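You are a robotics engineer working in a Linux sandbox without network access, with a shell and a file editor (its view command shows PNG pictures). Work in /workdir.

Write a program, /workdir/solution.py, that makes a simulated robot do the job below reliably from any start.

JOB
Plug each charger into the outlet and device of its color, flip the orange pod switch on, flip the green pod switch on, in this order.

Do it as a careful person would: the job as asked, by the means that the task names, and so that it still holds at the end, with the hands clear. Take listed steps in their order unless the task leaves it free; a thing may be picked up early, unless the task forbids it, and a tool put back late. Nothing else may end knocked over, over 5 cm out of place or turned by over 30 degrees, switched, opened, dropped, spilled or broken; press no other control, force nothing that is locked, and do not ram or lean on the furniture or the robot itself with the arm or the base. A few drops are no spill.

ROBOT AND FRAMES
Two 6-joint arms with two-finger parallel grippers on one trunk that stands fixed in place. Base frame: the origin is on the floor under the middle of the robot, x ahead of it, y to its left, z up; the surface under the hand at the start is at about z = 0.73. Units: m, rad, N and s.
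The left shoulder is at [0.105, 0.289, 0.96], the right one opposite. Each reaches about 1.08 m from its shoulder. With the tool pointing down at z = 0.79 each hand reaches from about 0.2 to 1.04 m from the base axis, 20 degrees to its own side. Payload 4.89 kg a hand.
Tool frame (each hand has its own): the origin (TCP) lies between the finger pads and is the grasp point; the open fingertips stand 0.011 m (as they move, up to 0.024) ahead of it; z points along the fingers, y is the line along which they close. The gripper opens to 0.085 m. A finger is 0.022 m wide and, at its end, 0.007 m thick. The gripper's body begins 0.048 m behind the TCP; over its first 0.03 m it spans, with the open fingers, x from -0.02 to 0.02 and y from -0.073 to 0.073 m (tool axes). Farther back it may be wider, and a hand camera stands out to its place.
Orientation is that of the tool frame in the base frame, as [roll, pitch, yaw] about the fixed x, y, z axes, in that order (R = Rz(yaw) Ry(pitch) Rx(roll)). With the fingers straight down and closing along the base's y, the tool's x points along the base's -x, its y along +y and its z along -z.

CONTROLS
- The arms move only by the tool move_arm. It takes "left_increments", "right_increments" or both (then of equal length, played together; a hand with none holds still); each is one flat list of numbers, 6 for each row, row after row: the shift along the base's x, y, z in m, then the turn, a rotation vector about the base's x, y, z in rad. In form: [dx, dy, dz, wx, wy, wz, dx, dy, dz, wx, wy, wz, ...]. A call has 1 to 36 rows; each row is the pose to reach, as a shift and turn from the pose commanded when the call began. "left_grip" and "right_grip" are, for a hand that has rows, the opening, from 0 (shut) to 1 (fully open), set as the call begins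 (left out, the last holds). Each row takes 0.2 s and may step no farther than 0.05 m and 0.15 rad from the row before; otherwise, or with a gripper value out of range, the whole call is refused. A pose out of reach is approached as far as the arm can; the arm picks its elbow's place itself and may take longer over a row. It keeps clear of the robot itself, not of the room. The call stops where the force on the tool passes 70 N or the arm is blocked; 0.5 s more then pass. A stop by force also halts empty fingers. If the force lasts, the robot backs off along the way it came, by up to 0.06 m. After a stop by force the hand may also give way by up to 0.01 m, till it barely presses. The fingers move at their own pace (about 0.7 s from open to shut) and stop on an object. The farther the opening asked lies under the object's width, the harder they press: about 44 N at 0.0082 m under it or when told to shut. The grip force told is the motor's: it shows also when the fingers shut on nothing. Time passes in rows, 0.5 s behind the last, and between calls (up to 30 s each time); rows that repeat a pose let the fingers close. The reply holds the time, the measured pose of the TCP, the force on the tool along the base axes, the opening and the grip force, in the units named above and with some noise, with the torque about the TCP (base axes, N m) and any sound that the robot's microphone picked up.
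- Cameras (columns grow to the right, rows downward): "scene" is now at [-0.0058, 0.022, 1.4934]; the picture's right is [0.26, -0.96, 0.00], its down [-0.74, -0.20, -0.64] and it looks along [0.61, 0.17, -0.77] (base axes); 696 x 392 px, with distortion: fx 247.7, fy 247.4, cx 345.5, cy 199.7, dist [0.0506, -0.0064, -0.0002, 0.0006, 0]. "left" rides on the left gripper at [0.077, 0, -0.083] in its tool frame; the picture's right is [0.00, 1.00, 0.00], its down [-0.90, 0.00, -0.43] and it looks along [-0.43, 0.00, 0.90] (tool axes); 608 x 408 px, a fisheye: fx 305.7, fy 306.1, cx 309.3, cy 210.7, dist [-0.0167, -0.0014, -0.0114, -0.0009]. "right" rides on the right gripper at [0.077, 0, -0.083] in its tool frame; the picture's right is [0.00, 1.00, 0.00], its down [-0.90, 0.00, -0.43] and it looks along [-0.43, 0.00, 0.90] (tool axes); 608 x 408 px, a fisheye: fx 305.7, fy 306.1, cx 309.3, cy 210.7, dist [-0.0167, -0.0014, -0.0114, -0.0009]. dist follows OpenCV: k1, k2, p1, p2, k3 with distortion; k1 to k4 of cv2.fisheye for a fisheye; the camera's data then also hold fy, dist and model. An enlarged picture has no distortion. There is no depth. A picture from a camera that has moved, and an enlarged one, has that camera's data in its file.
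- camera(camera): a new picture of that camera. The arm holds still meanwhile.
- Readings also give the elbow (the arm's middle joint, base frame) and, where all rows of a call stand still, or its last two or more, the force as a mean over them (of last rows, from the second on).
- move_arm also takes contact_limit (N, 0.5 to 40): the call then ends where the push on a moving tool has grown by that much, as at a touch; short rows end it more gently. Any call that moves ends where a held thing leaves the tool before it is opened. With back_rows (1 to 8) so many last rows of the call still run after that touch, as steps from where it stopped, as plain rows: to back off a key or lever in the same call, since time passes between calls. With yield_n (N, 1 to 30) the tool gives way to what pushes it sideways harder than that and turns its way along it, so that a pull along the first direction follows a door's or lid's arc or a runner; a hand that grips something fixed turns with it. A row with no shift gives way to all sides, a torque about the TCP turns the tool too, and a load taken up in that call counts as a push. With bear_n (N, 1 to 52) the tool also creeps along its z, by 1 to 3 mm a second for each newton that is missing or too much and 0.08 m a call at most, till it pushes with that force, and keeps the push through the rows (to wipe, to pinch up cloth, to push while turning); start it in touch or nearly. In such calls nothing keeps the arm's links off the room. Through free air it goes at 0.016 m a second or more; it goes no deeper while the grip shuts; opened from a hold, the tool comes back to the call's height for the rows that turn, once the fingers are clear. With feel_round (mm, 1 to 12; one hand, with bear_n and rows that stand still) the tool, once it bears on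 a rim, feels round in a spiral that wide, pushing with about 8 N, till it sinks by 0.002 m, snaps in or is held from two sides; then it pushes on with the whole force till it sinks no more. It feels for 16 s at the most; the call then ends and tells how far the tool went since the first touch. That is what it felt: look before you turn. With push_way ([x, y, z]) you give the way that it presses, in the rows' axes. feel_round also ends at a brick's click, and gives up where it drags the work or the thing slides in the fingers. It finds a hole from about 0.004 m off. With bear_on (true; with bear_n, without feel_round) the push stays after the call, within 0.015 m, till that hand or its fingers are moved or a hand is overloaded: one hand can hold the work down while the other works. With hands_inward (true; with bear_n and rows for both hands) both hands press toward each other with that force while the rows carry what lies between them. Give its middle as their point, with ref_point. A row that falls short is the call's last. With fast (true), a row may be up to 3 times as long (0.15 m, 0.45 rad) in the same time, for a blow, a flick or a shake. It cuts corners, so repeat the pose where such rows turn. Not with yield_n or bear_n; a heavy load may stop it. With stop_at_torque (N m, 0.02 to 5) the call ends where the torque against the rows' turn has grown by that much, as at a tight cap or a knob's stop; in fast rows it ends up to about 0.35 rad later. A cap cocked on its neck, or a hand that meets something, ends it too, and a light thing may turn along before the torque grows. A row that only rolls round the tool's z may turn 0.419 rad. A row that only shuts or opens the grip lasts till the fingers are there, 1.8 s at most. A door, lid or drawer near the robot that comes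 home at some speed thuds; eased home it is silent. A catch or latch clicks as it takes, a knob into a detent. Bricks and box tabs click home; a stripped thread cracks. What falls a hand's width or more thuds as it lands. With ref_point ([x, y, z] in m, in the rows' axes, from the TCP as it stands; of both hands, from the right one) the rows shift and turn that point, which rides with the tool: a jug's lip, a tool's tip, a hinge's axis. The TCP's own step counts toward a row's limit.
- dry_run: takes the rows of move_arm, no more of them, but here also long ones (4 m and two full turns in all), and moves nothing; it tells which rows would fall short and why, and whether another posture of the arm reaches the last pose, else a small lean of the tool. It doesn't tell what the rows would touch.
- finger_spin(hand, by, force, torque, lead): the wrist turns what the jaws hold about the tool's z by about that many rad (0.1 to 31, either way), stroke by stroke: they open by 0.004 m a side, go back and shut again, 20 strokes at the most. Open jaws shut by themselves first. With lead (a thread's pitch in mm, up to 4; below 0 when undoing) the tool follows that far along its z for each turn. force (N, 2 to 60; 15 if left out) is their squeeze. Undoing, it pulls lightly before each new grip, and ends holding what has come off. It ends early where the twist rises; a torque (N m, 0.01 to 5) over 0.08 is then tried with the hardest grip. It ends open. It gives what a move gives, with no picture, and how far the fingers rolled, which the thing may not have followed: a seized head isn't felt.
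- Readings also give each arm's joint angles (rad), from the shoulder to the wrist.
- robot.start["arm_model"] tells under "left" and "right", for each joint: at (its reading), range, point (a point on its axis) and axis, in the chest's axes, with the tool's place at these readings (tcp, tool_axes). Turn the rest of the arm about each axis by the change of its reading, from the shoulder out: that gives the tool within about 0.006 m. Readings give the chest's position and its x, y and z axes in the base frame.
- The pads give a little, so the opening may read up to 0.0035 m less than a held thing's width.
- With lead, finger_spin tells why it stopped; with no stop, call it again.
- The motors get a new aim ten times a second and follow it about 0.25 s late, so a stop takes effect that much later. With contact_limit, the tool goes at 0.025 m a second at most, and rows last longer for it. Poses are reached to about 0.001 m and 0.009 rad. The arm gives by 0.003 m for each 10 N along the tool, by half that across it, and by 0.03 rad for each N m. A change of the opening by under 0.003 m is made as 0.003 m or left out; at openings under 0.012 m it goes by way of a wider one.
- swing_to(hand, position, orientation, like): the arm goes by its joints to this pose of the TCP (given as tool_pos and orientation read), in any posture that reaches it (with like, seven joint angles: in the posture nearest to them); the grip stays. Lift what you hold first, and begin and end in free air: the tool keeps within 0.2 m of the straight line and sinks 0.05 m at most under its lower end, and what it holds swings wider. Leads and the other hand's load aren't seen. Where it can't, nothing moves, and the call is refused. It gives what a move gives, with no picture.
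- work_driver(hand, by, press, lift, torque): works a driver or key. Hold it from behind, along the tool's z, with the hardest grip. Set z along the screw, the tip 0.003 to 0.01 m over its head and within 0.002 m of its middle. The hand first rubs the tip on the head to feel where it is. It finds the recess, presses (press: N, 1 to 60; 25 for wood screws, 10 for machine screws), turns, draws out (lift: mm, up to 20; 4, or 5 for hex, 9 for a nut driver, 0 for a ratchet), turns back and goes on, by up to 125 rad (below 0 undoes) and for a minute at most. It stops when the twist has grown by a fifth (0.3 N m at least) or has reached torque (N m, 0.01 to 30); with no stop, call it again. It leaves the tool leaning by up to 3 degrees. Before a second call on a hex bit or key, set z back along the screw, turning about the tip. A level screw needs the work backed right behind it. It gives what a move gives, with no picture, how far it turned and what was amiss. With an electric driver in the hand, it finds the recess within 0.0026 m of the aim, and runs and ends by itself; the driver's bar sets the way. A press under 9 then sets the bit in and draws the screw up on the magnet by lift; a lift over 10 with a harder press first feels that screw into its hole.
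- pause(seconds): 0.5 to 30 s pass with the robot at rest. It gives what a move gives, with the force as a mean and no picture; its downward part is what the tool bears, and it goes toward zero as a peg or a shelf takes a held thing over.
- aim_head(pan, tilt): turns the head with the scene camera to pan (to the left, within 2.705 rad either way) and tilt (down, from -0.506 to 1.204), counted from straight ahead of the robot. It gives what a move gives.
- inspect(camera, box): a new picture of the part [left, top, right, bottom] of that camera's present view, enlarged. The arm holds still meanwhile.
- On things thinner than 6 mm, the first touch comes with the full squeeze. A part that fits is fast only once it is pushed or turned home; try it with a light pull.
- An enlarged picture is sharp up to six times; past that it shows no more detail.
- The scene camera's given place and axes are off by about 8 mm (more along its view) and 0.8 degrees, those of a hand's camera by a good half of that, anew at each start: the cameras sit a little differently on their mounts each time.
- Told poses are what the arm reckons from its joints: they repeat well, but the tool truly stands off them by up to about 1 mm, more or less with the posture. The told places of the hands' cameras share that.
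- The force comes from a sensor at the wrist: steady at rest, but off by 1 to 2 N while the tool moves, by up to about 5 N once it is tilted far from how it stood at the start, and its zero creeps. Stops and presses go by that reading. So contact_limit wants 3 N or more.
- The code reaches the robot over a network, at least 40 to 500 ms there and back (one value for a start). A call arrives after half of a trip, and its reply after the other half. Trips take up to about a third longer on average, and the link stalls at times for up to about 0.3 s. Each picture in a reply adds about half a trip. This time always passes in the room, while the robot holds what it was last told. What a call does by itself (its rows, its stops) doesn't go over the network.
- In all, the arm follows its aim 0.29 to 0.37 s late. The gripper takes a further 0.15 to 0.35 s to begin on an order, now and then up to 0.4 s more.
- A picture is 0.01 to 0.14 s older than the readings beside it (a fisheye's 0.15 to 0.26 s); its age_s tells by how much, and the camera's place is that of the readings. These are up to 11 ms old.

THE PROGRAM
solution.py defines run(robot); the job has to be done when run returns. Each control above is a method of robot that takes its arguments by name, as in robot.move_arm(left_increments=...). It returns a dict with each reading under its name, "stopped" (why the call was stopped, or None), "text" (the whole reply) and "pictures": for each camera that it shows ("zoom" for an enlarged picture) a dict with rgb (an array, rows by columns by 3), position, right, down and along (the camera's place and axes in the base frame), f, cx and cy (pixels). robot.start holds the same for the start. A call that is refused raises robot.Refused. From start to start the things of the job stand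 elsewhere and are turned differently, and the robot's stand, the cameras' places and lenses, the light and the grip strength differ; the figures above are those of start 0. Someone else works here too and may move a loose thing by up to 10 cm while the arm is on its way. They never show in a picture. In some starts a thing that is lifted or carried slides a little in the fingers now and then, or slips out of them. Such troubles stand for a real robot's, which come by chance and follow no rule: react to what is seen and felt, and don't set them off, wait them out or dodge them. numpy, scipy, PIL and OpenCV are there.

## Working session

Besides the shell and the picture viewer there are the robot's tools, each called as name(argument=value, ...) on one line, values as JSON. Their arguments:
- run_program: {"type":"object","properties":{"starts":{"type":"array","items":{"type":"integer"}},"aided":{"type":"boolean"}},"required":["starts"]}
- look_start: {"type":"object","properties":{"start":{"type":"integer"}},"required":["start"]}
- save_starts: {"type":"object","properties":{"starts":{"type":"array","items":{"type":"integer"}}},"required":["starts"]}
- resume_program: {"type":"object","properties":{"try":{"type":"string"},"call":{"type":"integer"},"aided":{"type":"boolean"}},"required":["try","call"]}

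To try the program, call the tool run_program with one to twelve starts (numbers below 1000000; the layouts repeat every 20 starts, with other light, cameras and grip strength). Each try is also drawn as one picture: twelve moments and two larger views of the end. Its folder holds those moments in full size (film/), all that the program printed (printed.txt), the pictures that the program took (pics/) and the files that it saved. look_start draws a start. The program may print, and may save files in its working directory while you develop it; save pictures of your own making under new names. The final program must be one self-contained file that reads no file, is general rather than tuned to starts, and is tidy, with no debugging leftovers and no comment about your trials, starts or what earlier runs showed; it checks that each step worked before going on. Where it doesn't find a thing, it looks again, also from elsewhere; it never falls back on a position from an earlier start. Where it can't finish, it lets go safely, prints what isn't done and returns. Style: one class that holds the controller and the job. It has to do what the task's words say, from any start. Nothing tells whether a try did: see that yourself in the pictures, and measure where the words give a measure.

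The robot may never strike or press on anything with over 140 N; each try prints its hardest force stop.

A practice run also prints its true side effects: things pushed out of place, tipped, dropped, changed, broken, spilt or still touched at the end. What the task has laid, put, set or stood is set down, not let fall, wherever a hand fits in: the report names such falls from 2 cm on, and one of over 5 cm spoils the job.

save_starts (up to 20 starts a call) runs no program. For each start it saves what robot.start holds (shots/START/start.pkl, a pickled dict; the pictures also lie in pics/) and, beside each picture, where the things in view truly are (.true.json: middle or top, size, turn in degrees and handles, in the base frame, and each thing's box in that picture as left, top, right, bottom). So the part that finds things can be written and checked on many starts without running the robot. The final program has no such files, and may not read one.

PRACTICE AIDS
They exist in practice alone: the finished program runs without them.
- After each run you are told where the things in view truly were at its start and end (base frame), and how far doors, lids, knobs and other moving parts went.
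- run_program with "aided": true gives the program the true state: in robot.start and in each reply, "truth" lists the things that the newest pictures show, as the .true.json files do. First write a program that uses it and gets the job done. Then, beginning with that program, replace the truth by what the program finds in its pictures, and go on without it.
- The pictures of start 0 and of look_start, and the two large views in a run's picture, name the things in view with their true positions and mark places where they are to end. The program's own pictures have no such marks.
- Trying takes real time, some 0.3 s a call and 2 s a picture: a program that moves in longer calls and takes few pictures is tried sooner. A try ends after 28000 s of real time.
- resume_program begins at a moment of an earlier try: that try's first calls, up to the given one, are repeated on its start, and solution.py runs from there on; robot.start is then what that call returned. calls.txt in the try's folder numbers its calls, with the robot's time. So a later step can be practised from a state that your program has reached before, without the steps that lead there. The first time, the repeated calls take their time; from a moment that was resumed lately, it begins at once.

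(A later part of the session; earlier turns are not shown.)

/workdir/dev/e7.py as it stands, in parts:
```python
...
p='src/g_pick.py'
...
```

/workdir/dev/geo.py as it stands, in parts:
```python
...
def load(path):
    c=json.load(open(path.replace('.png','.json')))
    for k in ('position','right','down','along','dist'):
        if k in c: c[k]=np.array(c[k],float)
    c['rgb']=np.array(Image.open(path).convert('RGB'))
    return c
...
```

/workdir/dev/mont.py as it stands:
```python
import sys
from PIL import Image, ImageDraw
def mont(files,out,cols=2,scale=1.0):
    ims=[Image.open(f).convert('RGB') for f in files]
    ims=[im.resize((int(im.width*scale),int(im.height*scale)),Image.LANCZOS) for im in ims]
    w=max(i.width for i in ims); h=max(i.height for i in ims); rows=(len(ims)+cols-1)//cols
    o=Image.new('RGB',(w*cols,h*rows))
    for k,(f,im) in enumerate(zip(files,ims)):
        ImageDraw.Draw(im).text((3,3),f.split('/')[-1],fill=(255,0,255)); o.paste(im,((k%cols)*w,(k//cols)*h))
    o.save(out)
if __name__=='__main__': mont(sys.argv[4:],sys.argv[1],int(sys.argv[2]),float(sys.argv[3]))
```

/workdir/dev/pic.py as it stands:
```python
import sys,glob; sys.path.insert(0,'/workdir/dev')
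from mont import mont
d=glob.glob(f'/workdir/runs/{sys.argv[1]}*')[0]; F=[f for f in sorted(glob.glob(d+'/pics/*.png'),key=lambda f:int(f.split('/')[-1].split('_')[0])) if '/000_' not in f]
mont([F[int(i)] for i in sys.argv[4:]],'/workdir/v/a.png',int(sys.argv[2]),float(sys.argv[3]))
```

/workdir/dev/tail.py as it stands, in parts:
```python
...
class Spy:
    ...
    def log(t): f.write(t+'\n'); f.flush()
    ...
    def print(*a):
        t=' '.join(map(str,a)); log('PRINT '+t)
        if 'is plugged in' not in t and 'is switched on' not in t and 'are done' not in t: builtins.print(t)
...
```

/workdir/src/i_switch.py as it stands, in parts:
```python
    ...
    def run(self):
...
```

```bash
cd /workdir; cat src/g_pick.py src/f_room.py
```

```text
    # ------------------------------------------------------------------ taking and carrying

    def hand_yaw(self, pose):
        """The hand's heading over a lying part: the part's own, or its reverse if the wrist can't."""
        yaw = self.yaw_of(pose)
        return yaw if -2.6 < yaw < 2.0 else yaw - np.copysign(np.pi, yaw)

    def examine(self, part):
        """Hovers squarely over a loose part, wherever it is by now, and measures how it lies."""
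        colour, kind = part
        near = self.sockets[part][:3, 3] - [0.12, 0, 0]
        for _ in range(8):
            if part not in self.lying:
                self.search([part], near)
            rough = self.lying[part].pose
            near = rough[:3, 3]
            hover = self.pose([*near[:2], self.table + self.HOVER], self.hand_yaw(rough))
            self.travel(hover, opening=0.05)
            shot = self.zoom(near, 0.06)
            spotted = max(self.spot_part(shot, colour, kind, near, 0.05), key=lambda seen: seen[1], default=None)
            found = self.fit_lying(shot, colour, kind, spotted[0]) if spotted and spotted[1] > 0.5 else None
            if found is None or found.quality < 0.45:
                self.decoys[part].append(near[:2])
                del self.lying[part]
                continue
            found.rating, found.shot = spotted[1], shot
            self.lying[part] = found
            if (np.linalg.norm(found.pose[:2, 3] - near[:2]) < 0.012
                    and abs(np.sin(self.yaw_of(found.pose) - self.yaw_of(hover))) < 0.2
                    and np.cos(self.hand_yaw(found.pose) - self.yaw_of(hover)) > 0):
                self.note_neighbours(shot, part)
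                return found
        raise RuntimeError(f"the {colour} {kind} can't be made out from close by")

    def note_neighbours(self, shot, part):
        """Corrects the places of the other loose parts of this kind that a close shot shows."""
        for other in [(colour, part[1]) for colour in self.COLOURS]:
            if other != part and other not in self.seated:
                for rough, rating in self.spot_part(shot, *other, self.lying[part].pose[:3, 3], 0.06)[:1]:
                    found = self.fit_lying(shot, *other, rough)
                    if rating > 0.8 and found.quality > 0.6:
                        found.rating = rating
                        self.lying[other] = found

    def other_leads(self, part, seen):
        """Points near a part where a lead of another colour may run, in layers from the table to its top."""
        size = self.SHAPES[part[1]].size
        offsets = np.arange(-0.07, 0.07, 0.002)
        heights = self.table + 0.002 + np.linspace(0, size[2], 4)
        places = self.grid(seen.pose[0, 3] + offsets, seen.pose[1, 3] + offsets, heights).reshape(-1, 3)
        places = places[(abs(self.apply(np.linalg.inv(seen.pose), places)) > size / 2).any(1)]
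        shown = np.max([self.seen(seen.shot, colour, places) for colour in self.COLOURS if colour != part[0]], 0)
        return places[shown > 0.6]

    def layers_met(self, leads, hand, opening):
        """In how many of the layers of these points the fingers would meet or enclose a lead."""
        x, y, z = self.apply(np.linalg.inv(hand), leads).T
        met = (abs(x) < 0.013) & (abs(y) < opening / 2 + 0.008) & (z > -self.fingertip(opening) - 0.002)
        return int(np.sum(np.unique(leads[met, 2], return_counts=True)[1] > 1))

    def holds(self, kind, on_side):
        """Where a lying part can be pinched: the place along it, its width there and the tips' height."""
        shape = self.SHAPES[kind]
        half = shape.size / 2
        if kind == 'charger':
            body = itertools.product((-0.003, -0.010, 0.005, -0.018, 0.016), (0.0045, 0.010, 0.018, 0.024))
        else:
            body = itertools.product((-0.004, -0.009, -0.001, -0.016, 0.015), (0.0015, 0.0045))
        holds = [(along, shape.size[2 if on_side else 1], rise) for along, rise in body]
        holds.append((-half[0] - 0.0135, 2 * shape.sleeve_radius, half[2] - 0.005))
        if kind == 'plug':
            holds.append((-half[0] - shape.sleeve - 0.013, self.LEAD_WIDTH, 0.001))
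        return holds

    def grasps(self, part, seen, leads):
        """All ways to pinch a lying part. A firm one is good enough to plug in with; the others serve to tow it."""
        front = self.SHAPES[part[1]].size[0] / 2
        boxes = self.obstacles(part)
        yaw = self.hand_yaw(seen.pose)
        holds = self.holds(part[1], seen.on_side)
        for (along, width, rise), slack, roll in itertools.product(holds, (0.011, 0.007), (0, -0.15, 0.15, -0.3, 0.3)):
            opening = width + slack + 0.5 * abs(roll) * width
            height = max(rise, (opening / 2 + 0.007) * abs(roll) + 0.001)
            hand = (self.pose([*self.apply(seen.pose, [along, 0, 0])[:2], self.table + height], yaw, roll=roll)
                    @ self.pose([0, 0, self.fingertip(width)]))
            gap = self.gap_to(boxes, self.apply(hand, self.gripper_points(opening)))
            firm = (yaw == self.yaw_of(seen.pose) and roll == 0 and rise < 0.012 and gap > 0.002
                    and -0.011 < along < front - 0.0135)
            cost = (3000 * max(0.004 - gap, 0) + 8 * self.missed[part].count(along)
                    + 100 * (abs(along + 0.0035) + rise) + (slack < 0.01) + 15 * abs(roll))
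            yield SimpleNamespace(hand=hand, opening=opening, width=width, along=along, firm=firm, cost=cost,
                                  met=self.layers_met(leads, hand, opening), leads=[])

    def plan_grasp(self, part, seen):
        """The best grasp. A part that another lead lies on or against is towed clear of it first."""
        half = self.SHAPES[part[1]].size / 2
        leads = self.other_leads(part, seen)
        grasps = list(self.grasps(part, seen, leads))
        local = self.apply(np.linalg.inv(seen.pose), leads)
        draped = np.sum((abs(local[:, :2]) < 0.8 * half[:2]).all(1)) > 3
        flanked = min((grasp.met for grasp in grasps if grasp.firm), default=0) > 2
        if (draped or flanked or part in self.tangled) and self.tries[part] % 4 != 0:
            grasp = min(grasps, key=lambda grasp: grasp.cost + 6 * grasp.met)
            grasp.firm, grasp.leads = False, leads
            return grasp
        return min(grasps, key=lambda grasp: grasp.cost + 1.5 * grasp.met + 10 * (not grasp.firm))

    def pinch(self, part, grasp):
        """Comes down on a lying part along the fingers and shuts them on it."""
        self.missed[part].append(grasp.along)
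        back = (self.table + self.HOVER - 0.008 - grasp.hand[2, 3]) / grasp.hand[2, 2]
        self.go(grasp.hand @ self.pose([0, 0, back]), opening=grasp.opening, hold=3)
        self.unloaded = self.force()
        self.shift(*self.way_to(grasp.hand), step=0.01, contact_limit=6)
        if self.hand()[2, 3] > grasp.hand[2, 3] + 0.003:
            raise RuntimeError('the fingers met something on their way down')
        self.set_opening(0)
        if self.width() < 0.5 * grasp.width:
            raise RuntimeError('the fingers shut on nothing')

    def take(self, part, seen, grasp):
        """Takes a lying part by its body."""
        size = self.SHAPES[part[1]].size
        self.pinch(part, grasp)
        width = self.width()
        on_side = seen.on_side and width > size[1:].mean()
        if not -0.0025 < width - size[2 if on_side else 1] < 0.0015:
            self.set_opening(grasp.opening)
            raise RuntimeError(f'the fingers shut on {1000 * width:.0f} mm')
        self.missed[part].clear()
        self.hold(part, seen.pose, on_side)
        del self.lying[part]
        self.shift([0, 0, 0.002])

    def hold(self, part, pose, on_side=False):
        self.held = SimpleNamespace(part=part, width=self.width(), on_side=on_side, trail=[],
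                                    grip=np.linalg.inv(self.hand()) @ pose)

    def tow(self, part, seen, grasp):
        """Slides a part over the table to where, and turned as, it can be taken firmly."""
        yaw = self.yaw_of(seen.pose)
        turn = 0.0 if self.hand_yaw(seen.pose) == yaw else np.copysign(1.3, yaw) - yaw
        way = self.free_place(part, seen.pose, yaw + np.linspace(0, turn, 4), tow=grasp)
        self.pinch(part, grasp)
        self.shift([0, 0, 0.002])
        if self.shift(way, step=0.005, contact_limit=8) and turn:
            self.shift(turn=[0, 0, turn], step=0.025, contact_limit=8)
        self.shift([0, 0, -0.002])
        self.set_opening(self.width() + 0.009)
        self.missed[part].clear()
        self.tangled.discard(part)
        seen.pose = self.hand() @ np.linalg.inv(grasp.hand) @ seen.pose

    def stand_up(self):
        """Sets down a charger that was taken on its side, and rolls it over its edge by the sleeve."""
        part = self.held.part
        shape = self.SHAPES[part[1]]
        width = 2 * shape.sleeve_radius
        self.set_down(0.0, (-0.6, 0, 0.6))
        seen = self.examine(part)
        axis = self.pose(self.apply(seen.pose, [-shape.size[0] / 2 - 0.0135, 0, 0]), self.hand_yaw(seen.pose))
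        hands = [axis @ self.pose(roll=roll) @ self.pose([0, 0, self.fingertip(width) - 0.004])
                 for roll in np.linspace(0.6, -0.6, 5)]
        self.pinch(part, SimpleNamespace(hand=hands[0], opening=width + 0.009, width=width, along=None))
        for hand in hands:
            self.shift(*self.way_to(self.raised(hand, 0.008)), step=0.02)
        self.shift([0, 0, -0.006], step=0.002, contact_limit=4)
        self.set_opening(width + 0.012)
        self.shift(0.04 * self.hand()[:3, 2], step=0.008)

    def let_go(self):
        self.set_opening(max(self.width(), self.held.width) + 0.009)
        self.held = None

    def check_held(self):
        if self.width() < 0.5 * self.held.width:
            part, self.held = self.held.part, None
            self.lying[part] = SimpleNamespace(pose=self.hand(), rating=0, on_side=False)
            raise RuntimeError('it slipped out of the fingers')

    def carry(self, pose, hold=0):
        """Moves the held part to a pose, and stops if it or its lead is held back."""
        self.held.trail.append(self.hand())
        for _ in range(3):
            way, turn = self.way_to(pose @ np.linalg.inv(self.held.grip))
            went = self.shift(way, turn, step=0.02, hold=hold, contact_limit=5)
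            self.check_held()
            if not went:
                self.tangled.add(self.held.part)
                raise RuntimeError('it was held back on the way')
            if np.linalg.norm(self.way_to(pose @ np.linalg.inv(self.held.grip))[0]) < 0.003:
                return
        raise RuntimeError('a pose is out of reach')

    def lift(self):
        now = self.hand() @ self.held.grip
        half = self.SHAPES[self.held.part[1]].size[2] / 2
        self.carry(self.raised(now, self.table + self.CARRY + half - now[2, 3]))
        return self.hand() @ self.held.grip

    def measure_grip(self):
        """Looks at how the held part sits in the fingers by now."""
        colour, kind = self.held.part
        shape = self.SHAPES[kind]
        aim = self.apply(self.hand() @ self.held.grip, [-0.3 * shape.sleeve, 0, 0])
        shot = self.zoom(aim, 0.5 * shape.size[0] + 0.012)
        self.check_held()
        start = shot.hand @ self.held.grip
        for slide, tilt in ((0.0008, 0.02), (0.0008, 0.2), (0.005, 0.2)):
            pose, quality = self.fit_part(shot, colour, kind, start, [0.002 + slide, 0.0005, slide, 0.005, tilt, 0.005],
                                          (60, 40, 25, 15, 8, 4), hidden='flanks')
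            if quality > 0.7 and np.linalg.norm(pose[:3, 3] - start[:3, 3]) < 0.002:
                break
        if quality < 0.45:
            raise RuntimeError("how it sits in the fingers can't be made out")
        self.held.grip = np.linalg.inv(shot.hand) @ pose

    def set_down(self, yaw=None, rolls=(0,)):
        """Puts the held part on a free place of the table and lets go of it."""
        part = self.held.part
        now = self.lift()
        yaw = self.yaw_of(now) if yaw is None else yaw
        self.carry(self.pose(now[:3, 3] + self.free_place(part, now, [yaw], rolls), yaw))
        self.lower()

    def take_back(self):
        """Carries the held part back the way that it came and lets go of it there."""
        trail = [self.hand()]
        for hand in self.held.trail[:0:-1]:
            if np.linalg.norm(hand[:3, 3] - trail[-1][:3, 3]) > 0.005:
                trail.append(hand)
        for hand in trail[1:]:
            self.shift(*self.way_to(hand), step=0.02, contact_limit=10)
            self.check_held()
        self.lower()

    def lower(self):
        """Lowers the held part until the table bears it, and lets go of it."""
        floor = self.table + self.fingertip(self.held.width)
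        self.shift([0, 0, floor - self.hand()[2, 3]], step=0.005, contact_limit=4)
        self.relax(self.unloaded)
        self.lying[self.held.part] = SimpleNamespace(pose=self.hand() @ self.held.grip, rating=1, on_side=False)
        self.let_go()
    # ------------------------------------------------------------------ room for the hand

    @staticmethod
    def box(pose, half, top):
        return SimpleNamespace(pose=pose, half=np.array(half), top=top)

    def home(self, part):
        """The pose of a part that is fully plugged in."""
        return self.sockets[part] @ self.pose([-self.SHAPES[part[1]].size[0] / 2, 0, 0])

    def fixtures(self):
        """The power strip and the holder as upright boxes, by the kind of part that they take."""
        boxes = {}
        for kind, depth, overhang, rise in (('charger', 0.05, 0.047, 0.024), ('plug', 0.06, 0.06, 0.011)):
            sockets = [self.sockets[colour, kind] for colour in self.COLOURS]
            across = [self.apply(np.linalg.inv(sockets[0]), socket[:3, 3])[1] for socket in sockets]
            middle = sockets[0] @ self.pose([depth / 2, (min(across) + max(across)) / 2, 0])
            boxes[kind] = self.box(middle, [depth / 2, np.ptp(across) / 2 + overhang],
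                                   max(socket[2, 3] for socket in sockets) + rise)
        return boxes

    def part_boxes(self, kind, pose):
        """A part as two upright boxes: its body, and the slimmer line of its prongs and sleeve."""
        shape = self.SHAPES[kind]
        half = shape.size / 2
        return [self.box(pose, half[:2], pose[2, 3] + half[2]),
                self.box(pose, [half[0] + shape.prongs, half[1] / 2], pose[2, 3] + shape.sleeve_radius)]

    def obstacles(self, but):
        """All that stands on the table as upright boxes, but for one part."""
        poses = {part: seen.pose for part, seen in self.lying.items()}
        poses.update({part: self.home(part) for part in self.seated})
        poses.pop(but, None)
        return [*self.fixtures().values(), *(box for part, pose in poses.items() for box in self.part_boxes(part[1], pose))]

    def gap_to(self, boxes, points):
        """The smallest level distance from the points to a box that is high enough to meet them."""
        gap = np.inf
        for box in boxes:
            low = points[points[:, 2] < box.top + 0.002]
            if len(low):
                beyond = abs(self.apply(np.linalg.inv(box.pose), low)[:, :2]) - box.half
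                gap = min(gap, (np.linalg.norm(np.maximum(beyond, 0), axis=1) + np.minimum(beyond.max(1), 0)).min())
        return gap

    def gripper_points(self, opening):
        """Points on the outside of the fingers and their links, in the hand's frame."""
        points = []
        for rise, thickness, depth in ((0, 0.007, 0.011), (0.005, 0.013, 0.011), (0.036, 0.019, 0.02),
                                       (0.041, 0.031, 0.02), (0.05, 0.036, 0.02), (0.058, 0.042, 0.02),
                                       (0.07, 0.05, 0.02)):
            across = np.linspace(opening / 2, opening / 2 + thickness, 6)
            points.append(self.grid(np.linspace(-depth, depth, 5), np.r_[-across, across],
                                    [rise - self.fingertip(opening)]).reshape(-1, 3))
        return np.concatenate(points)

    def corridor(self, part):
        """The room in front of a socket that the hand and the part need to plug in."""
        shape = self.SHAPES[part[1]]
        length = shape.size[0] + shape.prongs + shape.sleeve + self.STANDOFF
        middle = self.sockets[part] @ self.pose([-length / 2, 0, 0])
        return self.box(middle, [length / 2, shape.size[1] / 2 + 0.02], np.inf)

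    def footprint(self, kind, pose):
        """Points around a part's outline, seen from above."""
        return np.concatenate([self.apply(pose, self.grid(np.linspace(-1, 1, 7) * box.half[0],
                                                          [-box.half[1], box.half[1]], [0]).reshape(-1, 3))
                               for box in self.part_boxes(kind, pose)])

    def blockers(self, part):
        """The loose chargers that lie in front of this part's socket."""
        return [other for other, seen in self.lying.items() if other != part and other[1] == 'charger'
                and self.gap_to([self.corridor(part)], self.footprint('charger', seen.pose)) < 0.003]

    def free_place(self, part, start, yaws, rolls=(0,), tow=None):
        """The shortest level way to where the part is easy to take at these headings and leans of the hand.

        A part that must wait for its own socket is also kept out of the way of the others. With tow, the
        grasp by which it will be slid there, the way must be open and lead out from under other leads.
        """
        kind = part[1]
        boxes = self.obstacles(part)
        lanes = [self.corridor(other) for other in self.sockets if other not in self.seated and self.blockers(part)]
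        opening = self.SHAPES[kind].size[1] + 0.011
        hand = self.gripper_points(opening) + [-0.003, 0, self.fingertip(opening) + 0.002]
        poses = [self.pose([*start[:2, 3], self.table], yaw) for yaw in yaws]
        hand = np.concatenate([self.apply(pose @ self.pose(roll=roll), hand) for pose in poses for roll in rolls])
        outline = np.concatenate([self.footprint(kind, pose) for pose in poses])
        track = self.footprint(kind, poses[0])
        leeway = min(self.gap_to(boxes, track) - 0.001, 0.003)
        ways = self.grid(np.arange(-0.2, 0.061, 0.01), np.arange(-0.12, 0.121, 0.01), [0]).reshape(-1, 3)
        best = -np.inf, np.zeros(3)
        for way in sorted(ways, key=np.linalg.norm):
            if not -0.42 < start[0, 3] + way[0] - self.sockets[part][0, 3] < -0.04:
                continue
            room = min(self.gap_to(boxes, hand + way), self.gap_to(boxes + lanes, outline + way))
            steps = np.outer(np.linspace(0, 1, 8), way)
            if tow and len(tow.leads):
                passing = cdist((tow.hand[:3, 3] + steps)[:, :2], tow.leads[:, :2]).min(1)
                room = min(room, cdist((outline + way)[:, :2], tow.leads[:, :2]).min() - 0.004)
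                room = min(room, 0.005) if passing.min() < min(passing[0] - 0.002, 0.015) else room
            if tow and self.gap_to(boxes, (track + steps[:, None]).reshape(-1, 3)) < leeway:
                room = min(room, 0.012) - 0.02
            if room > best[0]:
                best = room, way
            if room > 0.012:
                break
        return best[1]
```

```bash
cd /workdir; python3 dev/pic.py 019_start117 3 0.8 27 30 35 37 38 39
```

```text
(no output)
```

View /workdir/v/a.png

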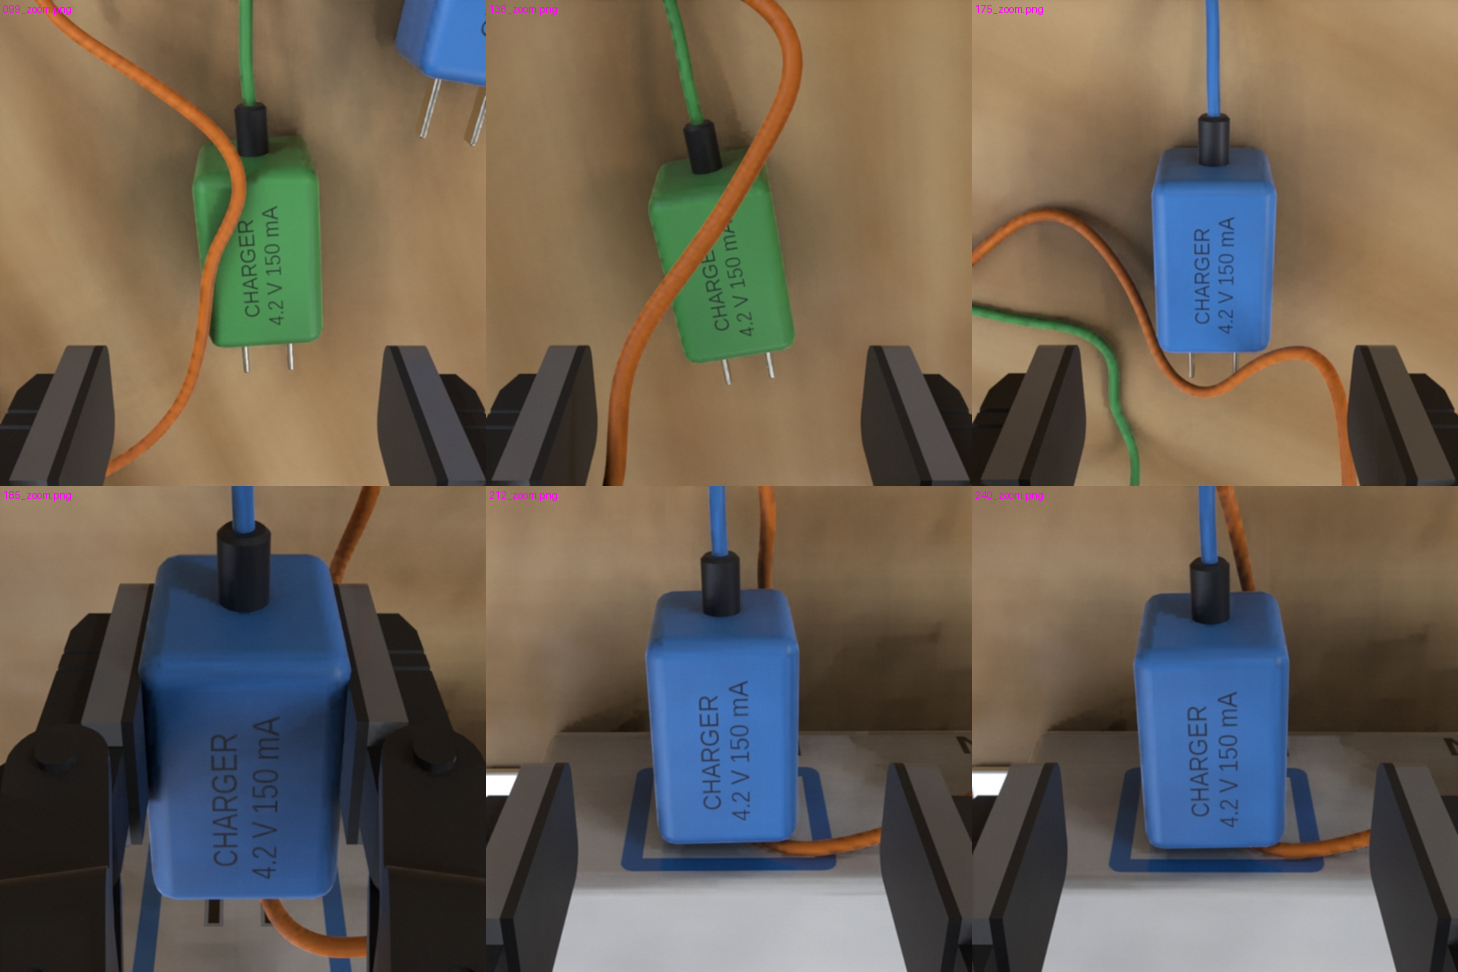

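```bash
cd /workdir; ls shots | tr '\n' ' '; echo; ls shots/1/ shots/1/pics 2>/dev/null; python3 - <<'E'
import json,glob
f=sorted(glob.glob('/workdir/shots/1/pics/*scene*.true.json'))[0]
d=json.load(open(f)); print(type(d)); 
print(json.dumps(d)[:1500])
E
```

```text
0 1 10 11 12 13 14 15 16 17 18 19 2 3 4 5 6 7 8 9 
shots/1/:
pics
start.pkl

shots/1/pics:
000_left.json
000_left.png
000_left.true.json
000_right.json
000_right.png
000_right.true.json
000_scene.json
000_scene.png
000_scene.true.json
<class 'dict'>
{"time_s": 0.0, "things": [{"name": "orange charger lead", "centre": [0.62, 0.227, 0.733], "corners": [[0.616, 0.0, 0.736], [0.655, 0.447, 0.747], [0.655, 0.447, 0.747], [0.616, 0.0, 0.736]], "top_z": 0.747, "box": [292, 179, 414, 222]}, {"name": "orange charger", "centre": [0.67, 0.482, 0.747], "size": [0.03, 0.034, 0.076], "yaw": -24.0, "tilt": 90, "foot_top_z": [0.73, 0.764], "box": [277, 167, 294, 182]}, {"name": "orange charger plug", "centre": [0.621, -0.022, 0.736], "size": [0.012, 0.012, 0.045], "yaw": -168.0, "tilt": 90, "foot_top_z": [0.73, 0.742], "box": [414, 219, 428, 225]}, {"name": "green charger lead", "centre": [0.568, 0.329, 0.733], "corners": [[0.583, 0.114, 0.736], [0.583, 0.114, 0.736], [0.584, 0.539, 0.747], [0.584, 0.539, 0.747]], "top_z": 0.747, "box": [260, 185, 377, 221]}, {"name": "green charger", "centre": [0.597, 0.575, 0.747], "size": [0.03, 0.034, 0.076], "yaw": -19.0, "tilt": 90, "foot_top_z": [0.73, 0.764], "box": [244, 174, 261, 189]}, {"name": "green charger plug", "centre": [0.589, 0.093, 0.736], "size": [0.012, 0.012, 0.045], "yaw": -163.0, "tilt": 90, "foot_top_z": [0.73, 0.742], "box": [377, 217, 391, 222]}, {"name": "blue charger lead", "centre": [0.453, 0.263, 0.733], "corners": [[0.455, 0.06, 0.736], [0.482, 0.46, 0.747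], [0.482, 0.46, 0.747], [0.455, 0.06, 0.736]], "top_z": 0.747, "box": [265, 213, 384, 258]}, {"name": "blue charger", "centre": [0.497, 0.495, 0.747], "size": [0.03, 0.034, 0.076], "yaw": -23.0, "tilt": 90, "foot_top_z
```

```bash
cd /workdir; cat src/d_move.py src/e_setup.py src/i_switch.py src/z_run.py
```

```text
    # ------------------------------------------------------------------ moving and looking

    def hand(self, side='left'):
        pose = self.pose(self.reading[side + '_tool_pos'])
        pose[:3, :3] = Rotation.from_euler('xyz', self.reading[side + '_orientation']).as_matrix() @ self.TOOL_TO_HAND
        return pose

    def force(self):
        return np.array(self.reading['left_ft_force'], float)

    def width(self):
        return float(self.reading['left_gripper_width'])

    def heard(self, sound):
        return any(line.startswith('heard') and sound in line for line in self.reading['text'].splitlines())

    def way_to(self, target, side='left'):
        now = self.hand(side)
        return target[:3, 3] - now[:3, 3], Rotation.from_matrix(target[:3, :3] @ now[:3, :3].T).as_rotvec()

    def shift(self, way=(0, 0, 0), turn=(0, 0, 0), opening=None, step=0.04, hold=0, side='left', **options):
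        """Moves the hand's commanded pose in a straight line. Returns whether it ran to its end."""
        count = int(np.ceil(max(np.linalg.norm(way) / step, np.linalg.norm(turn) / min(4 * step, 0.13), 1)))
        count = min(count, 36 - hold)
        rows = np.outer(np.minimum(np.arange(1, count + hold + 1) / count, 1), np.r_[way, turn])
        options[side + '_increments'] = rows.ravel().tolist()
        if opening is not None:
            options[side + '_grip'] = float(np.clip(opening / self.FULL_OPENING, 0, 1))
        self.reading = self.robot.move_arm(**options)
        return not self.reading['stopped']

    def go(self, target, side='left', **options):
        """Moves the hand through free air to a pose."""
        for _ in range(3):
            if not self.shift(*self.way_to(target, side), side=side, **options):
                raise RuntimeError(f"the arm was stopped: {self.reading['stopped']}")
            way, turn = self.way_to(target, side)
            if np.linalg.norm(way) < 0.003 and np.linalg.norm(turn) < 0.03:
                return
        raise RuntimeError('a pose is out of reach')

    def set_opening(self, opening):
        self.shift(opening=opening, hold=4)

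    def raised(self, pose, height):
        return self.pose([0, 0, height]) @ pose

    def travel(self, target, **options):
        """Takes the empty hand to a pose by a way that stays above all that is on the table."""
        now = self.hand()
        if now[2, 3] < self.table + self.HOVER - 0.01:
            self.go(self.raised(now, self.table + self.HOVER - now[2, 3]), step=0.02)
        if abs(self.yaw_of(target) - self.yaw_of(now)) > 2.8:
            self.go(self.pose((self.hand()[:3, 3] + target[:3, 3]) / 2))
        self.go(target, hold=2, **options)

    def look(self):
        self.reading = {**self.reading, **self.robot.camera(camera='left')}
        return self.shot_of(self.reading['pictures']['left'])

    def zoom(self, point, span):
        """An enlarged shot of all within span of a point."""
        lens = self.shot_of(self.robot.start['pictures']['left'])
        lens.camera = self.hand() @ self.mount(self.mount_error)
        size = np.array(lens.rgb.shape[1::-1]) - 1
        half = np.clip(lens.focal[0] * span / np.linalg.norm(point - lens.camera[:3, 3]), 50, size.min() / 2)
        middle = np.clip(self.project(lens, point), half, size - half)
        box = [int(value) for value in np.r_[middle - half, middle + half]]
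        self.reading = {**self.reading, **self.robot.inspect(camera='left', box=box)}
        return self.shot_of(self.reading['pictures']['zoom'])

    def look_down(self, x, y):
        """A wide shot of the table from above a place."""
        hand = self.pose(pitch=-0.3)
        hand[:3, 3] = [x, y, self.table + 0.32] - self.apply(hand, self.CAMERA_PLACE)
        self.travel(hand, opening=self.FULL_OPENING)
        return self.look()

    def look_from_both_sides(self, frame, back, span, apart=0.028):
        """Two enlarged shots of a frame's origin, with the hand turned as it will work there."""
        shots = []
        sides = (-1, 1) if self.apply(np.linalg.inv(frame), self.hand()[:3, 3])[1] < 0 else (1, -1)
        for side in sides:
            hand = frame @ self.pose([-back, side * apart, 0])
            hand[2, 3] = self.table + self.HOVER - 0.008
            self.travel(hand, opening=self.FULL_OPENING)
            shots.append(self.zoom(frame[:3, 3], span))
        return shots

    # ------------------------------------------------------------------ getting to know the place

    def calibrate(self):
        """Finds how the hand's camera really sits, from the fingers seen against the table."""
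        for x, y in ((0.33, 0.28), (0.28, 0.12), (0.28, 0.5), (0.42, 0.2)):
            self.travel(self.pose([x, y, self.table + 0.14]), opening=self.FULL_OPENING)
            shots, openings = [], []
            for opening, span in ((self.FULL_OPENING, 0.052), (0.028, 0.032)):
                self.set_opening(opening)
                shots.append(self.zoom(self.apply(self.hand(), [0, 0, -0.005]), span))
                openings.append(self.width())
            error, quality = self.fit_fingers(shots, openings)
            if quality > 0.7:
                self.mount_error = error
                return
        raise RuntimeError("the fingers can't be made out in the hand's camera")

    def viewpoints(self, round_):
        """Places to look down from. Each round has its own."""
        ahead, aside = ((0, 0), (0.07, 0.12), (0.03, -0.12))[round_ % 3]
        return [(x + ahead, y + aside) for x, y in
                ((0.28, 0.3), (0.28, 0.55), (0.52, 0.55), (0.52, 0.3), (0.52, 0.05), (0.28, 0.05))]

    @staticmethod
    def sighting(shots, found, height):
        """A socket's place, the line of sight to it, and the height of the table that it implies."""
        sight = found[:3, 3] - np.mean([shot.camera[:3, 3] for shot in shots], 0)
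        return SimpleNamespace(place=found[:3, 3], sight=sight, table=found[2, 3] - height)

    def locate_outlet(self, colour, rough):
        for back, apart in ((0.05, 0.028), (0.05, 0.035), (0.07, 0.02)):
            shots = self.look_from_both_sides(rough, back, 0.045, apart)
            found, quality = self.fit_outlet(shots, colour, rough)
            if quality > 0.55:
                return self.sighting(shots, found, self.OUTLET_HEIGHT)
        raise RuntimeError(f'the {colour} outlet was not found')

    def pair_up_port(self, shots, colour, near):
        """The one place at a port's height where both shots show a port, or None."""
        yaw = self.yaw_of(near)
        fits = [[self.fit_port(shot, colour, self.pose(place, yaw))
                 for place in self.spot_ports(shot, colour, near, 0.015)] for shot in shots]
        for pair in itertools.product(*fits):
            places, qualities = zip(*pair)
            meeting, miss = self.triangulate(shots, places)
            if min(qualities) > 0.6 and miss < 0.001 and abs(meeting[2] - self.table - self.PORT_HEIGHTS[colour]) < 0.004:
                return self.pose(meeting, yaw)
        return None

    def locate_port(self, colour, rough):
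        for back, apart in ((0.06, 0.015), (0.075, 0.03)):
            hand = rough @ self.pose([-back, apart - 0.015, 0])
            hand[2, 3] = self.table + self.HOVER
            self.travel(hand, opening=self.FULL_OPENING)
            for place in self.spot_ports(self.zoom(rough[:3, 3], 0.075), colour, rough, 0.07):
                near = self.pose(place, self.yaw_of(rough))
                shots = self.look_from_both_sides(near, back - 0.02, 0.028)
                found = self.pair_up_port(shots, colour, near)
                if found is not None:
                    return self.sighting(shots, found, self.PORT_HEIGHTS[colour])
        raise RuntimeError(f'the port of the {colour} device was not found')

    @staticmethod
    def facing(places):
        """The heading that meets a row of places squarely."""
        places = np.array(list(places))
        return -float(np.arctan(np.polyfit(places[:, 1], places[:, 0], 1)[0]))

    def locate_row(self, kind, rough, locate):
        """Measures a row of sockets from close by, and evens out their distances by their heights."""
        yaw = self.facing(rough.values())
        row = {colour: locate(colour, self.pose(place + [0, 0, self.OUTLET_HEIGHT], yaw))
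               for colour, place in sorted(rough.items(), key=lambda item: -item[1][1])}
        table = float(np.median([seen.table for seen in row.values()]))
        places = {colour: seen.place + seen.sight / seen.sight[2] * (table - seen.table) for colour, seen in row.items()}
        yaw = self.facing(places.values())
        ahead = [place @ self.pose(yaw=yaw)[:3, 0] for place in places.values()]
        if max(np.ptp(ahead), np.ptp([seen.table for seen in row.values()])) > 0.004:
            raise RuntimeError(f'the sockets for the {kind}s are not seen in one line')
        self.sockets.update({(colour, kind): self.pose(place, yaw) for colour, place in places.items()})
        return table

    def prepare(self):
        """Clears the right arm away, calibrates, and finds the sockets and the chargers."""
        self.go(self.pose([0.42, -0.55, 1.1]), side='right')
        self.calibrate()
        for round_ in range(3):
            shots = [self.look_down(*place) for place in self.viewpoints(round_)]
            self.balance_colours(shots)
            outlets, devices = self.find_row(shots, self.outlet_score), self.find_row(shots, self.device_score)
            if outlets and devices:
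                try:
                    self.table = self.locate_row('charger', outlets, self.locate_outlet)
                    self.locate_row('plug', devices, self.locate_port)
                except RuntimeError as trouble:
                    print(f'{trouble}; looking again')
                    continue
                for shot in shots:
                    self.note_parts(shot, [(colour, 'charger') for colour in self.COLOURS])
                return
        raise RuntimeError('the power strip and the holder were not both found')

    def open_table(self, places):
        """Whether a loose part can lie at these places: not on the fixtures or far behind them."""
        free = np.ones(places.shape[:-1], bool)
        for key, box in self.fixtures().items():
            local = self.apply(np.linalg.inv(box.pose), places)
            free &= (abs(local[..., :2]) > box.half).any(-1) & (local[..., 0] < box.half[0])
        return free

    def note_parts(self, shot, parts):
        """Keeps, for each of these parts, the most convincing place where it has been seen lying."""
        for part in parts:
            for pose, rating in self.spot_part(shot, *part, shot.camera[:2, 3] + [0.15, 0], 0.28):
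                doubted = any(np.linalg.norm(pose[:2, 3] - place) < 0.02 for place in self.decoys[part])
                rating *= 0.5 if doubted else 1
                if (part[0], 'charger') in self.seated:
                    rating *= np.linalg.norm(pose[:2, 3] - self.home((part[0], 'charger'))[:2, 3]) < self.LEAD_REACH
                if rating > (self.lying[part].rating if part in self.lying else 0.3):
                    self.lying[part] = SimpleNamespace(pose=pose, rating=rating, on_side=False)

    def search(self, parts, near):
        """Looks over the table, beginning near a place, until these parts have all been seen."""
        for part in parts:
            self.lying.pop(part, None)
        for round_ in range(3):
            places = [(near[0] - 0.16, near[1])] if round_ == 0 else []
            places += sorted(self.viewpoints(round_), key=lambda place: np.hypot(place[0] + 0.16 - near[0], place[1] - near[1]))
            for x, y in places:
                self.note_parts(self.look_down(max(x, 0.28), y), parts)
                if all(part in self.lying and self.lying[part].rating > 0.85 for part in parts):
                    return
            if all(part in self.lying for part in parts):
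                return
        missing = ', '.join(' '.join(part) for part in parts if part not in self.lying)
        raise RuntimeError(f'not found anywhere on the table: {missing}')

    # ------------------------------------------------------------------ the switches

    def locate_knob(self, colour):
        """The pose of a pod's knob, and whether it stands at the end of its slot nearest the plug."""
        port = self.sockets[colour, 'plug']
        top = port @ self.pose([0.025, 0, 0.010])
        for back, apart in ((0.0, 0.02), (0.015, 0.028), (-0.01, 0.015)):
            shots = self.look_from_both_sides(top, back, 0.032, apart)
            for pair in itertools.product(*(self.spot_knobs(shot, top) for shot in shots)):
                meeting, miss = self.triangulate(shots, pair)
                if miss < 0.0015 and abs(meeting[2] - top[2, 3]) < 0.01:
                    knob, quality = self.fit_knob(shots, self.pose(meeting, self.yaw_of(port)))
                    if quality > 0.5:
                        slot = np.mean([self.slot_ahead(shot, colour, knob) for shot in shots])
                        knob[2, 3] = (knob[2, 3] + top[2, 3] + self.KNOB[2] / 2) / 2
                        return knob, slot < 0.0068
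        raise RuntimeError(f'the switch of the {colour} pod was not found')

    def switch_on(self, colour):
        """Slides a pod's knob toward its plug with the shut fingers."""
        for _ in range(4):
            knob, is_on = self.locate_knob(colour)
            if is_on:
                self.switched.append(colour)
                print(f'the {colour} pod is switched on')
                return
            behind = knob @ self.pose([self.KNOB[0] / 2 + 0.014, 0, self.fingertip(0) + 0.0021 - self.KNOB[2] / 2])
            self.go(self.raised(behind, 0.018), opening=0, hold=5)
            if self.shift(*self.way_to(behind), step=0.004, hold=1, contact_limit=4):
                rest = self.force()
                if self.push(-knob[:3, 0], rest, 0.009, 45):
                    self.push(-knob[:3, 0], rest, 0.003, 9)
                self.shift(knob[:3, 0] * (0.003 + np.linalg.norm(self.force() - rest) / self.STIFFNESS), hold=1)
        raise RuntimeError(f"the switch of the {colour} pod won't go on")

    # ------------------------------------------------------------------ the job

    def withdraw(self):
        """Lets go of what is in the hand and takes the hand clear."""
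        try:
            self.recover()
        except RuntimeError as trouble:
            print(trouble)
        if self.held or 0.001 < self.width() < 0.036:
            self.set_opening(self.width() + 0.009)
        self.shift([0, 0, max(self.table + 0.25 - self.hand()[2, 3], 0)], step=0.02)

    def run(self):
        try:
            self.prepare()
            self.connect()
            for colour in self.SWITCHES:
                self.switch_on(colour)
        except (RuntimeError, self.robot.Refused) as trouble:
            print(f'stopping: {trouble}')
        self.withdraw()
        undone = [f"plugging in the {' '.join(part)}" for part in self.tries if part not in self.seated]
        undone += [f'switching on the {colour} pod' for colour in self.SWITCHES if colour not in self.switched]
        print('not done: ' + ', '.join(undone) if undone else 'all steps are done')
def run(robot):
    ChargingJob(robot).run()
```

```bash
cd /workdir; python3 - <<'E'
import json,glob
for s in range(20):
    T={}
    for f in sorted(glob.glob(f'/workdir/shots/{s}/pics/*.true.json')):
        for t in json.load(open(f))['things']: T[t['name']]=t
    if s==0: print([k for k in T])
    st=[k for k in T if 'strip' in k]
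    c=T[st[0]].get('centre') if st else None
    out=f'{s:2d} strip {c[0]:.3f},{c[1]:.3f} |'
    for col in ('orange','green','blue'):
        t=T.get(col+' charger'); p=T.get(col+' charger plug')
        out+=f" {col[0]} ({t['centre'][0]-c[0]+.025:+.3f},{t['centre'][1]-c[1]:+.3f},{t['yaw']+90:4.0f})" if t else ' none'
        out+=f" p({p['centre'][0]-c[0]+.025:+.2f},{p['centre'][1]-c[1]:+.2f})" if p else ' none'
    print(out)
E
```

```text
['orange charger lead', 'orange charger', 'orange charger plug', 'green charger lead', 'green charger', 'green charger plug', 'blue charger lead', 'blue charger', 'blue charger plug', 'yellow gear', 'receiver module', 'white gear', 'drive housing', 'battery pack', 'red shaft gear', 'drive motor']Traceback (most recent call last):
  File "<stdin>", line 9, in <module>
TypeError: 'NoneType' object is not subscriptable
```

```bash
cd /workdir; python3 - <<'E'
import json,glob,re
for s in range(20):
    T={}
    for f in sorted(glob.glob(f'/workdir/shots/{s}/pics/*.true.json')):
        for t in json.load(open(f))['things']: T[t['name']]=t
    c=None
    for d in sorted(glob.glob('/workdir/runs/*_start*'))[::-1]:
        if int(d.split('start')[1])%20==s:
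            L=open(d+'/log.txt').read() if glob.glob(d+'/log.txt') else ''
            m=re.findall(r'fit_outlet.*?(orange|green|blue).*?-> \(<\[([-\d.]+) ([-\d.]+)',L)
            if len(m)>=3:
                c={a:(float(x)/1000,float(y)/1000) for a,x,y in m}; break
    if c is None: print(s,'no log'); continue
    g=c['green']
    out=f"{s:2d} g {g[0]:.3f},{g[1]:.3f} o{c['orange'][1]-g[1]:+.3f}|"
    for col in ('orange','green','blue'):
        t=T.get(col+' charger'); p=T.get(col+' charger plug')
        out+=f" {col[0]} ({t['centre'][0]-g[0]:+.3f},{t['centre'][1]-g[1]:+.3f},{t['yaw']+90:4.0f})" if t else ' none'
        out+=f" p({p['centre'][0]-g[0]:+.2f},{p['centre'][1]-g[1]:+.2f})" if p else ' none'
    print(out)
E
```

```text
0 no log
1 no log
2 no log
3 no log
4 no log
5 no log
6 no log
7 no log
8 no log
9 no log
10 no log
11 no log
12 no log
13 no log
14 no log
15 no log
16 no log
17 no log
18 no log
19 no log
```

```bash
cd /workdir; python3 - <<'E'
import json,glob,re,subprocess
for s in range(20):
    T={}
    for f in sorted(glob.glob(f'/workdir/shots/{s}/pics/*.true.json')):
        for t in json.load(open(f))['things']: T[t['name']]=t
    c=None
    for d in sorted(glob.glob('/workdir/runs/*_start*'))[::-1]:
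        if int(d.split('start')[1])%20==s:
            L=subprocess.run(['python3','dev/lg.py',d.split('/')[-1],'0','60'],capture_output=True,text=True).stdout
            m=re.findall(r'fit_outlet.*?(orange|green|blue).*?-> \(<\[([-\d.]+) ([-\d.]+)',L)
            if len(m)>=3:
                c={a:(float(x)/1000,float(y)/1000) for a,x,y in m}; break
    if c is None: print(s,'no log'); continue
    g=c['green']
    out=f"{s:2d} g {g[0]:.3f},{g[1]:.3f} o{c['orange'][1]-g[1]:+.3f}|"
    for col in ('orange','green','blue'):
        t=T.get(col+' charger'); p=T.get(col+' charger plug')
        out+=f" {col[0]} ({t['centre'][0]-g[0]:+.3f},{t['centre'][1]-g[1]:+.3f},{t['yaw']+90:4.0f})" if t else ' none'
        out+=f" p({p['centre'][0]-g[0]:+.2f},{p['centre'][1]-g[1]:+.2f})" if p else ' none'
    print(out)
E
```

```text
 0 g 0.720,0.450 o+0.085| o (-0.052,+0.018,  68) p(-0.09,-0.49) g (-0.147,+0.075,  84) p(-0.04,-0.40) b (-0.244,-0.054,  66) p(-0.29,-0.51)
 1 g 0.721,0.499 o+0.085| o (-0.050,-0.017,  66) p(-0.10,-0.52) g (-0.124,+0.076,  71) p(-0.13,-0.41) b (-0.224,-0.004,  67) p(-0.26,-0.46)
 2 g 0.720,0.499 o+0.085| o (-0.059,+0.016,  73) p(-0.04,-0.49) g (-0.140,+0.048,  72) p(-0.14,-0.43) b (-0.210,+0.027,  73) p(-0.20,-0.43)
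 3 g 0.720,0.450 o+0.085| o (-0.059,+0.122,  72) p(-0.06,-0.38) g (-0.140,+0.047,  72) p(-0.14,-0.43) b (-0.317,-0.060,  83) p(-0.23,-0.51)
 4 g 0.820,0.499 o+0.085| o (-0.082,-0.008,  75) p(-0.05,-0.51) g (-0.169,-0.054,  67) p(-0.21,-0.54) b (-0.210,+0.049,  73) p(-0.19,-0.40)
 5 g 0.720,0.450 o+0.085| o (-0.066,+0.017,  71) p(-0.07,-0.49) g (-0.140,+0.042,  73) p(-0.12,-0.44) b (-0.249,-0.083,  74) p(-0.23,-0.54)
 6 g 0.720,0.451 o+0.085| o (-0.045,+0.043,  70) p(-0.06,-0.46) g (-0.110,+0.094,  79) p(-0.05,-0.39) b (-0.251,-0.044,  78) p(-0.20,-0.50)
 7 g 0.720,0.550 o+0.085| o (-0.045,-0.044,  69) p(-0.07,-0.55) g (-0.048,+0.148,  74) p(-0.03,-0.33) b (-0.275,-0.085,  85) p(-0.17,-0.53)
 8 g 0.820,0.499 o+0.085| o (-0.050,+0.079,  69) p(-0.07,-0.43) g (-0.126,+0.082,  71) p(-0.13,-0.40) b (-0.280,-0.093,  89) p(-0.14,-0.53)
 9 g 0.720,0.449 o+0.085| o (-0.070,-0.016,  62) p(-0.15,-0.52) g (-0.082,+0.117,  61) p(-0.17,-0.36) b (-0.281,-0.064,  75) p(-0.25,-0.52)
10 g 0.720,0.450 o+0.085| o (-0.050,+0.043,  73) p(-0.04,-0.46) g (-0.073,-0.055,  70) p(-0.09,-0.54) b (-0.258,-0.047,  66) p(-0.30,-0.50)
11 g 0.720,0.450 o+0.085| o (-0.050,+0.020,  69) p(-0.07,-0.49) g (-0.083,+0.133,  67) p(-0.12,-0.35) b (-0.269,+0.008,  82) p(-0.19,-0.44)
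12 g 0.770,0.549 o+0.085| o (-0.058,+0.007,  66) p(-0.11,-0.50) g (-0.055,+0.118,  59) p(-0.16,-0.35) b (-0.253,-0.029,  74) p(-0.24,-0.49)
13 g 0.720,0.450 o+0.085| o (-0.044,-0.050,  72) p(-0.04,-0.56) g (-0.152,+0.124,  84) p(-0.05,-0.35) b (-0.243,+0.057,  74) p(-0.22,-0.40)
14 g 0.721,0.449 o+0.085| o (-0.048,+0.128,  70) p(-0.06,-0.38) g (-0.140,+0.082,  72) p(-0.14,-0.40) b (-0.261,-0.054,  80) p(-0.20,-0.51)
15 g 0.769,0.450 o+0.085| o (-0.077,-0.022,  65) p(-0.13,-0.52) g (-0.072,+0.074,  66) p(-0.12,-0.41) b (-0.227,+0.061,  71) p(-0.23,-0.40)
16 g 0.770,0.499 o+0.085| o (-0.048,+0.042,  67) p(-0.09,-0.46) g (-0.115,+0.122,  80) p(-0.04,-0.35) b (-0.217,+0.023,  66) p(-0.26,-0.43)
17 g 0.721,0.450 o+0.085| o (-0.071,+0.011,  76) p(-0.03,-0.49) g (-0.141,+0.047,  72) p(-0.14,-0.43) b (-0.214,+0.005,  59) p(-0.32,-0.44)
18 g 0.721,0.449 o+0.085| o (-0.042,+0.041,  71) p(-0.05,-0.47) g (-0.132,+0.082,  81) p(-0.05,-0.39) b (-0.256,-0.079,  69) p(-0.28,-0.54)
19 g 0.721,0.450 o+0.085| o (-0.078,-0.037,  65) p(-0.14,-0.54) g (-0.098,+0.101,  77) p(-0.05,-0.38) b (-0.278,-0.067,  82) p(-0.19,-0.52)
```

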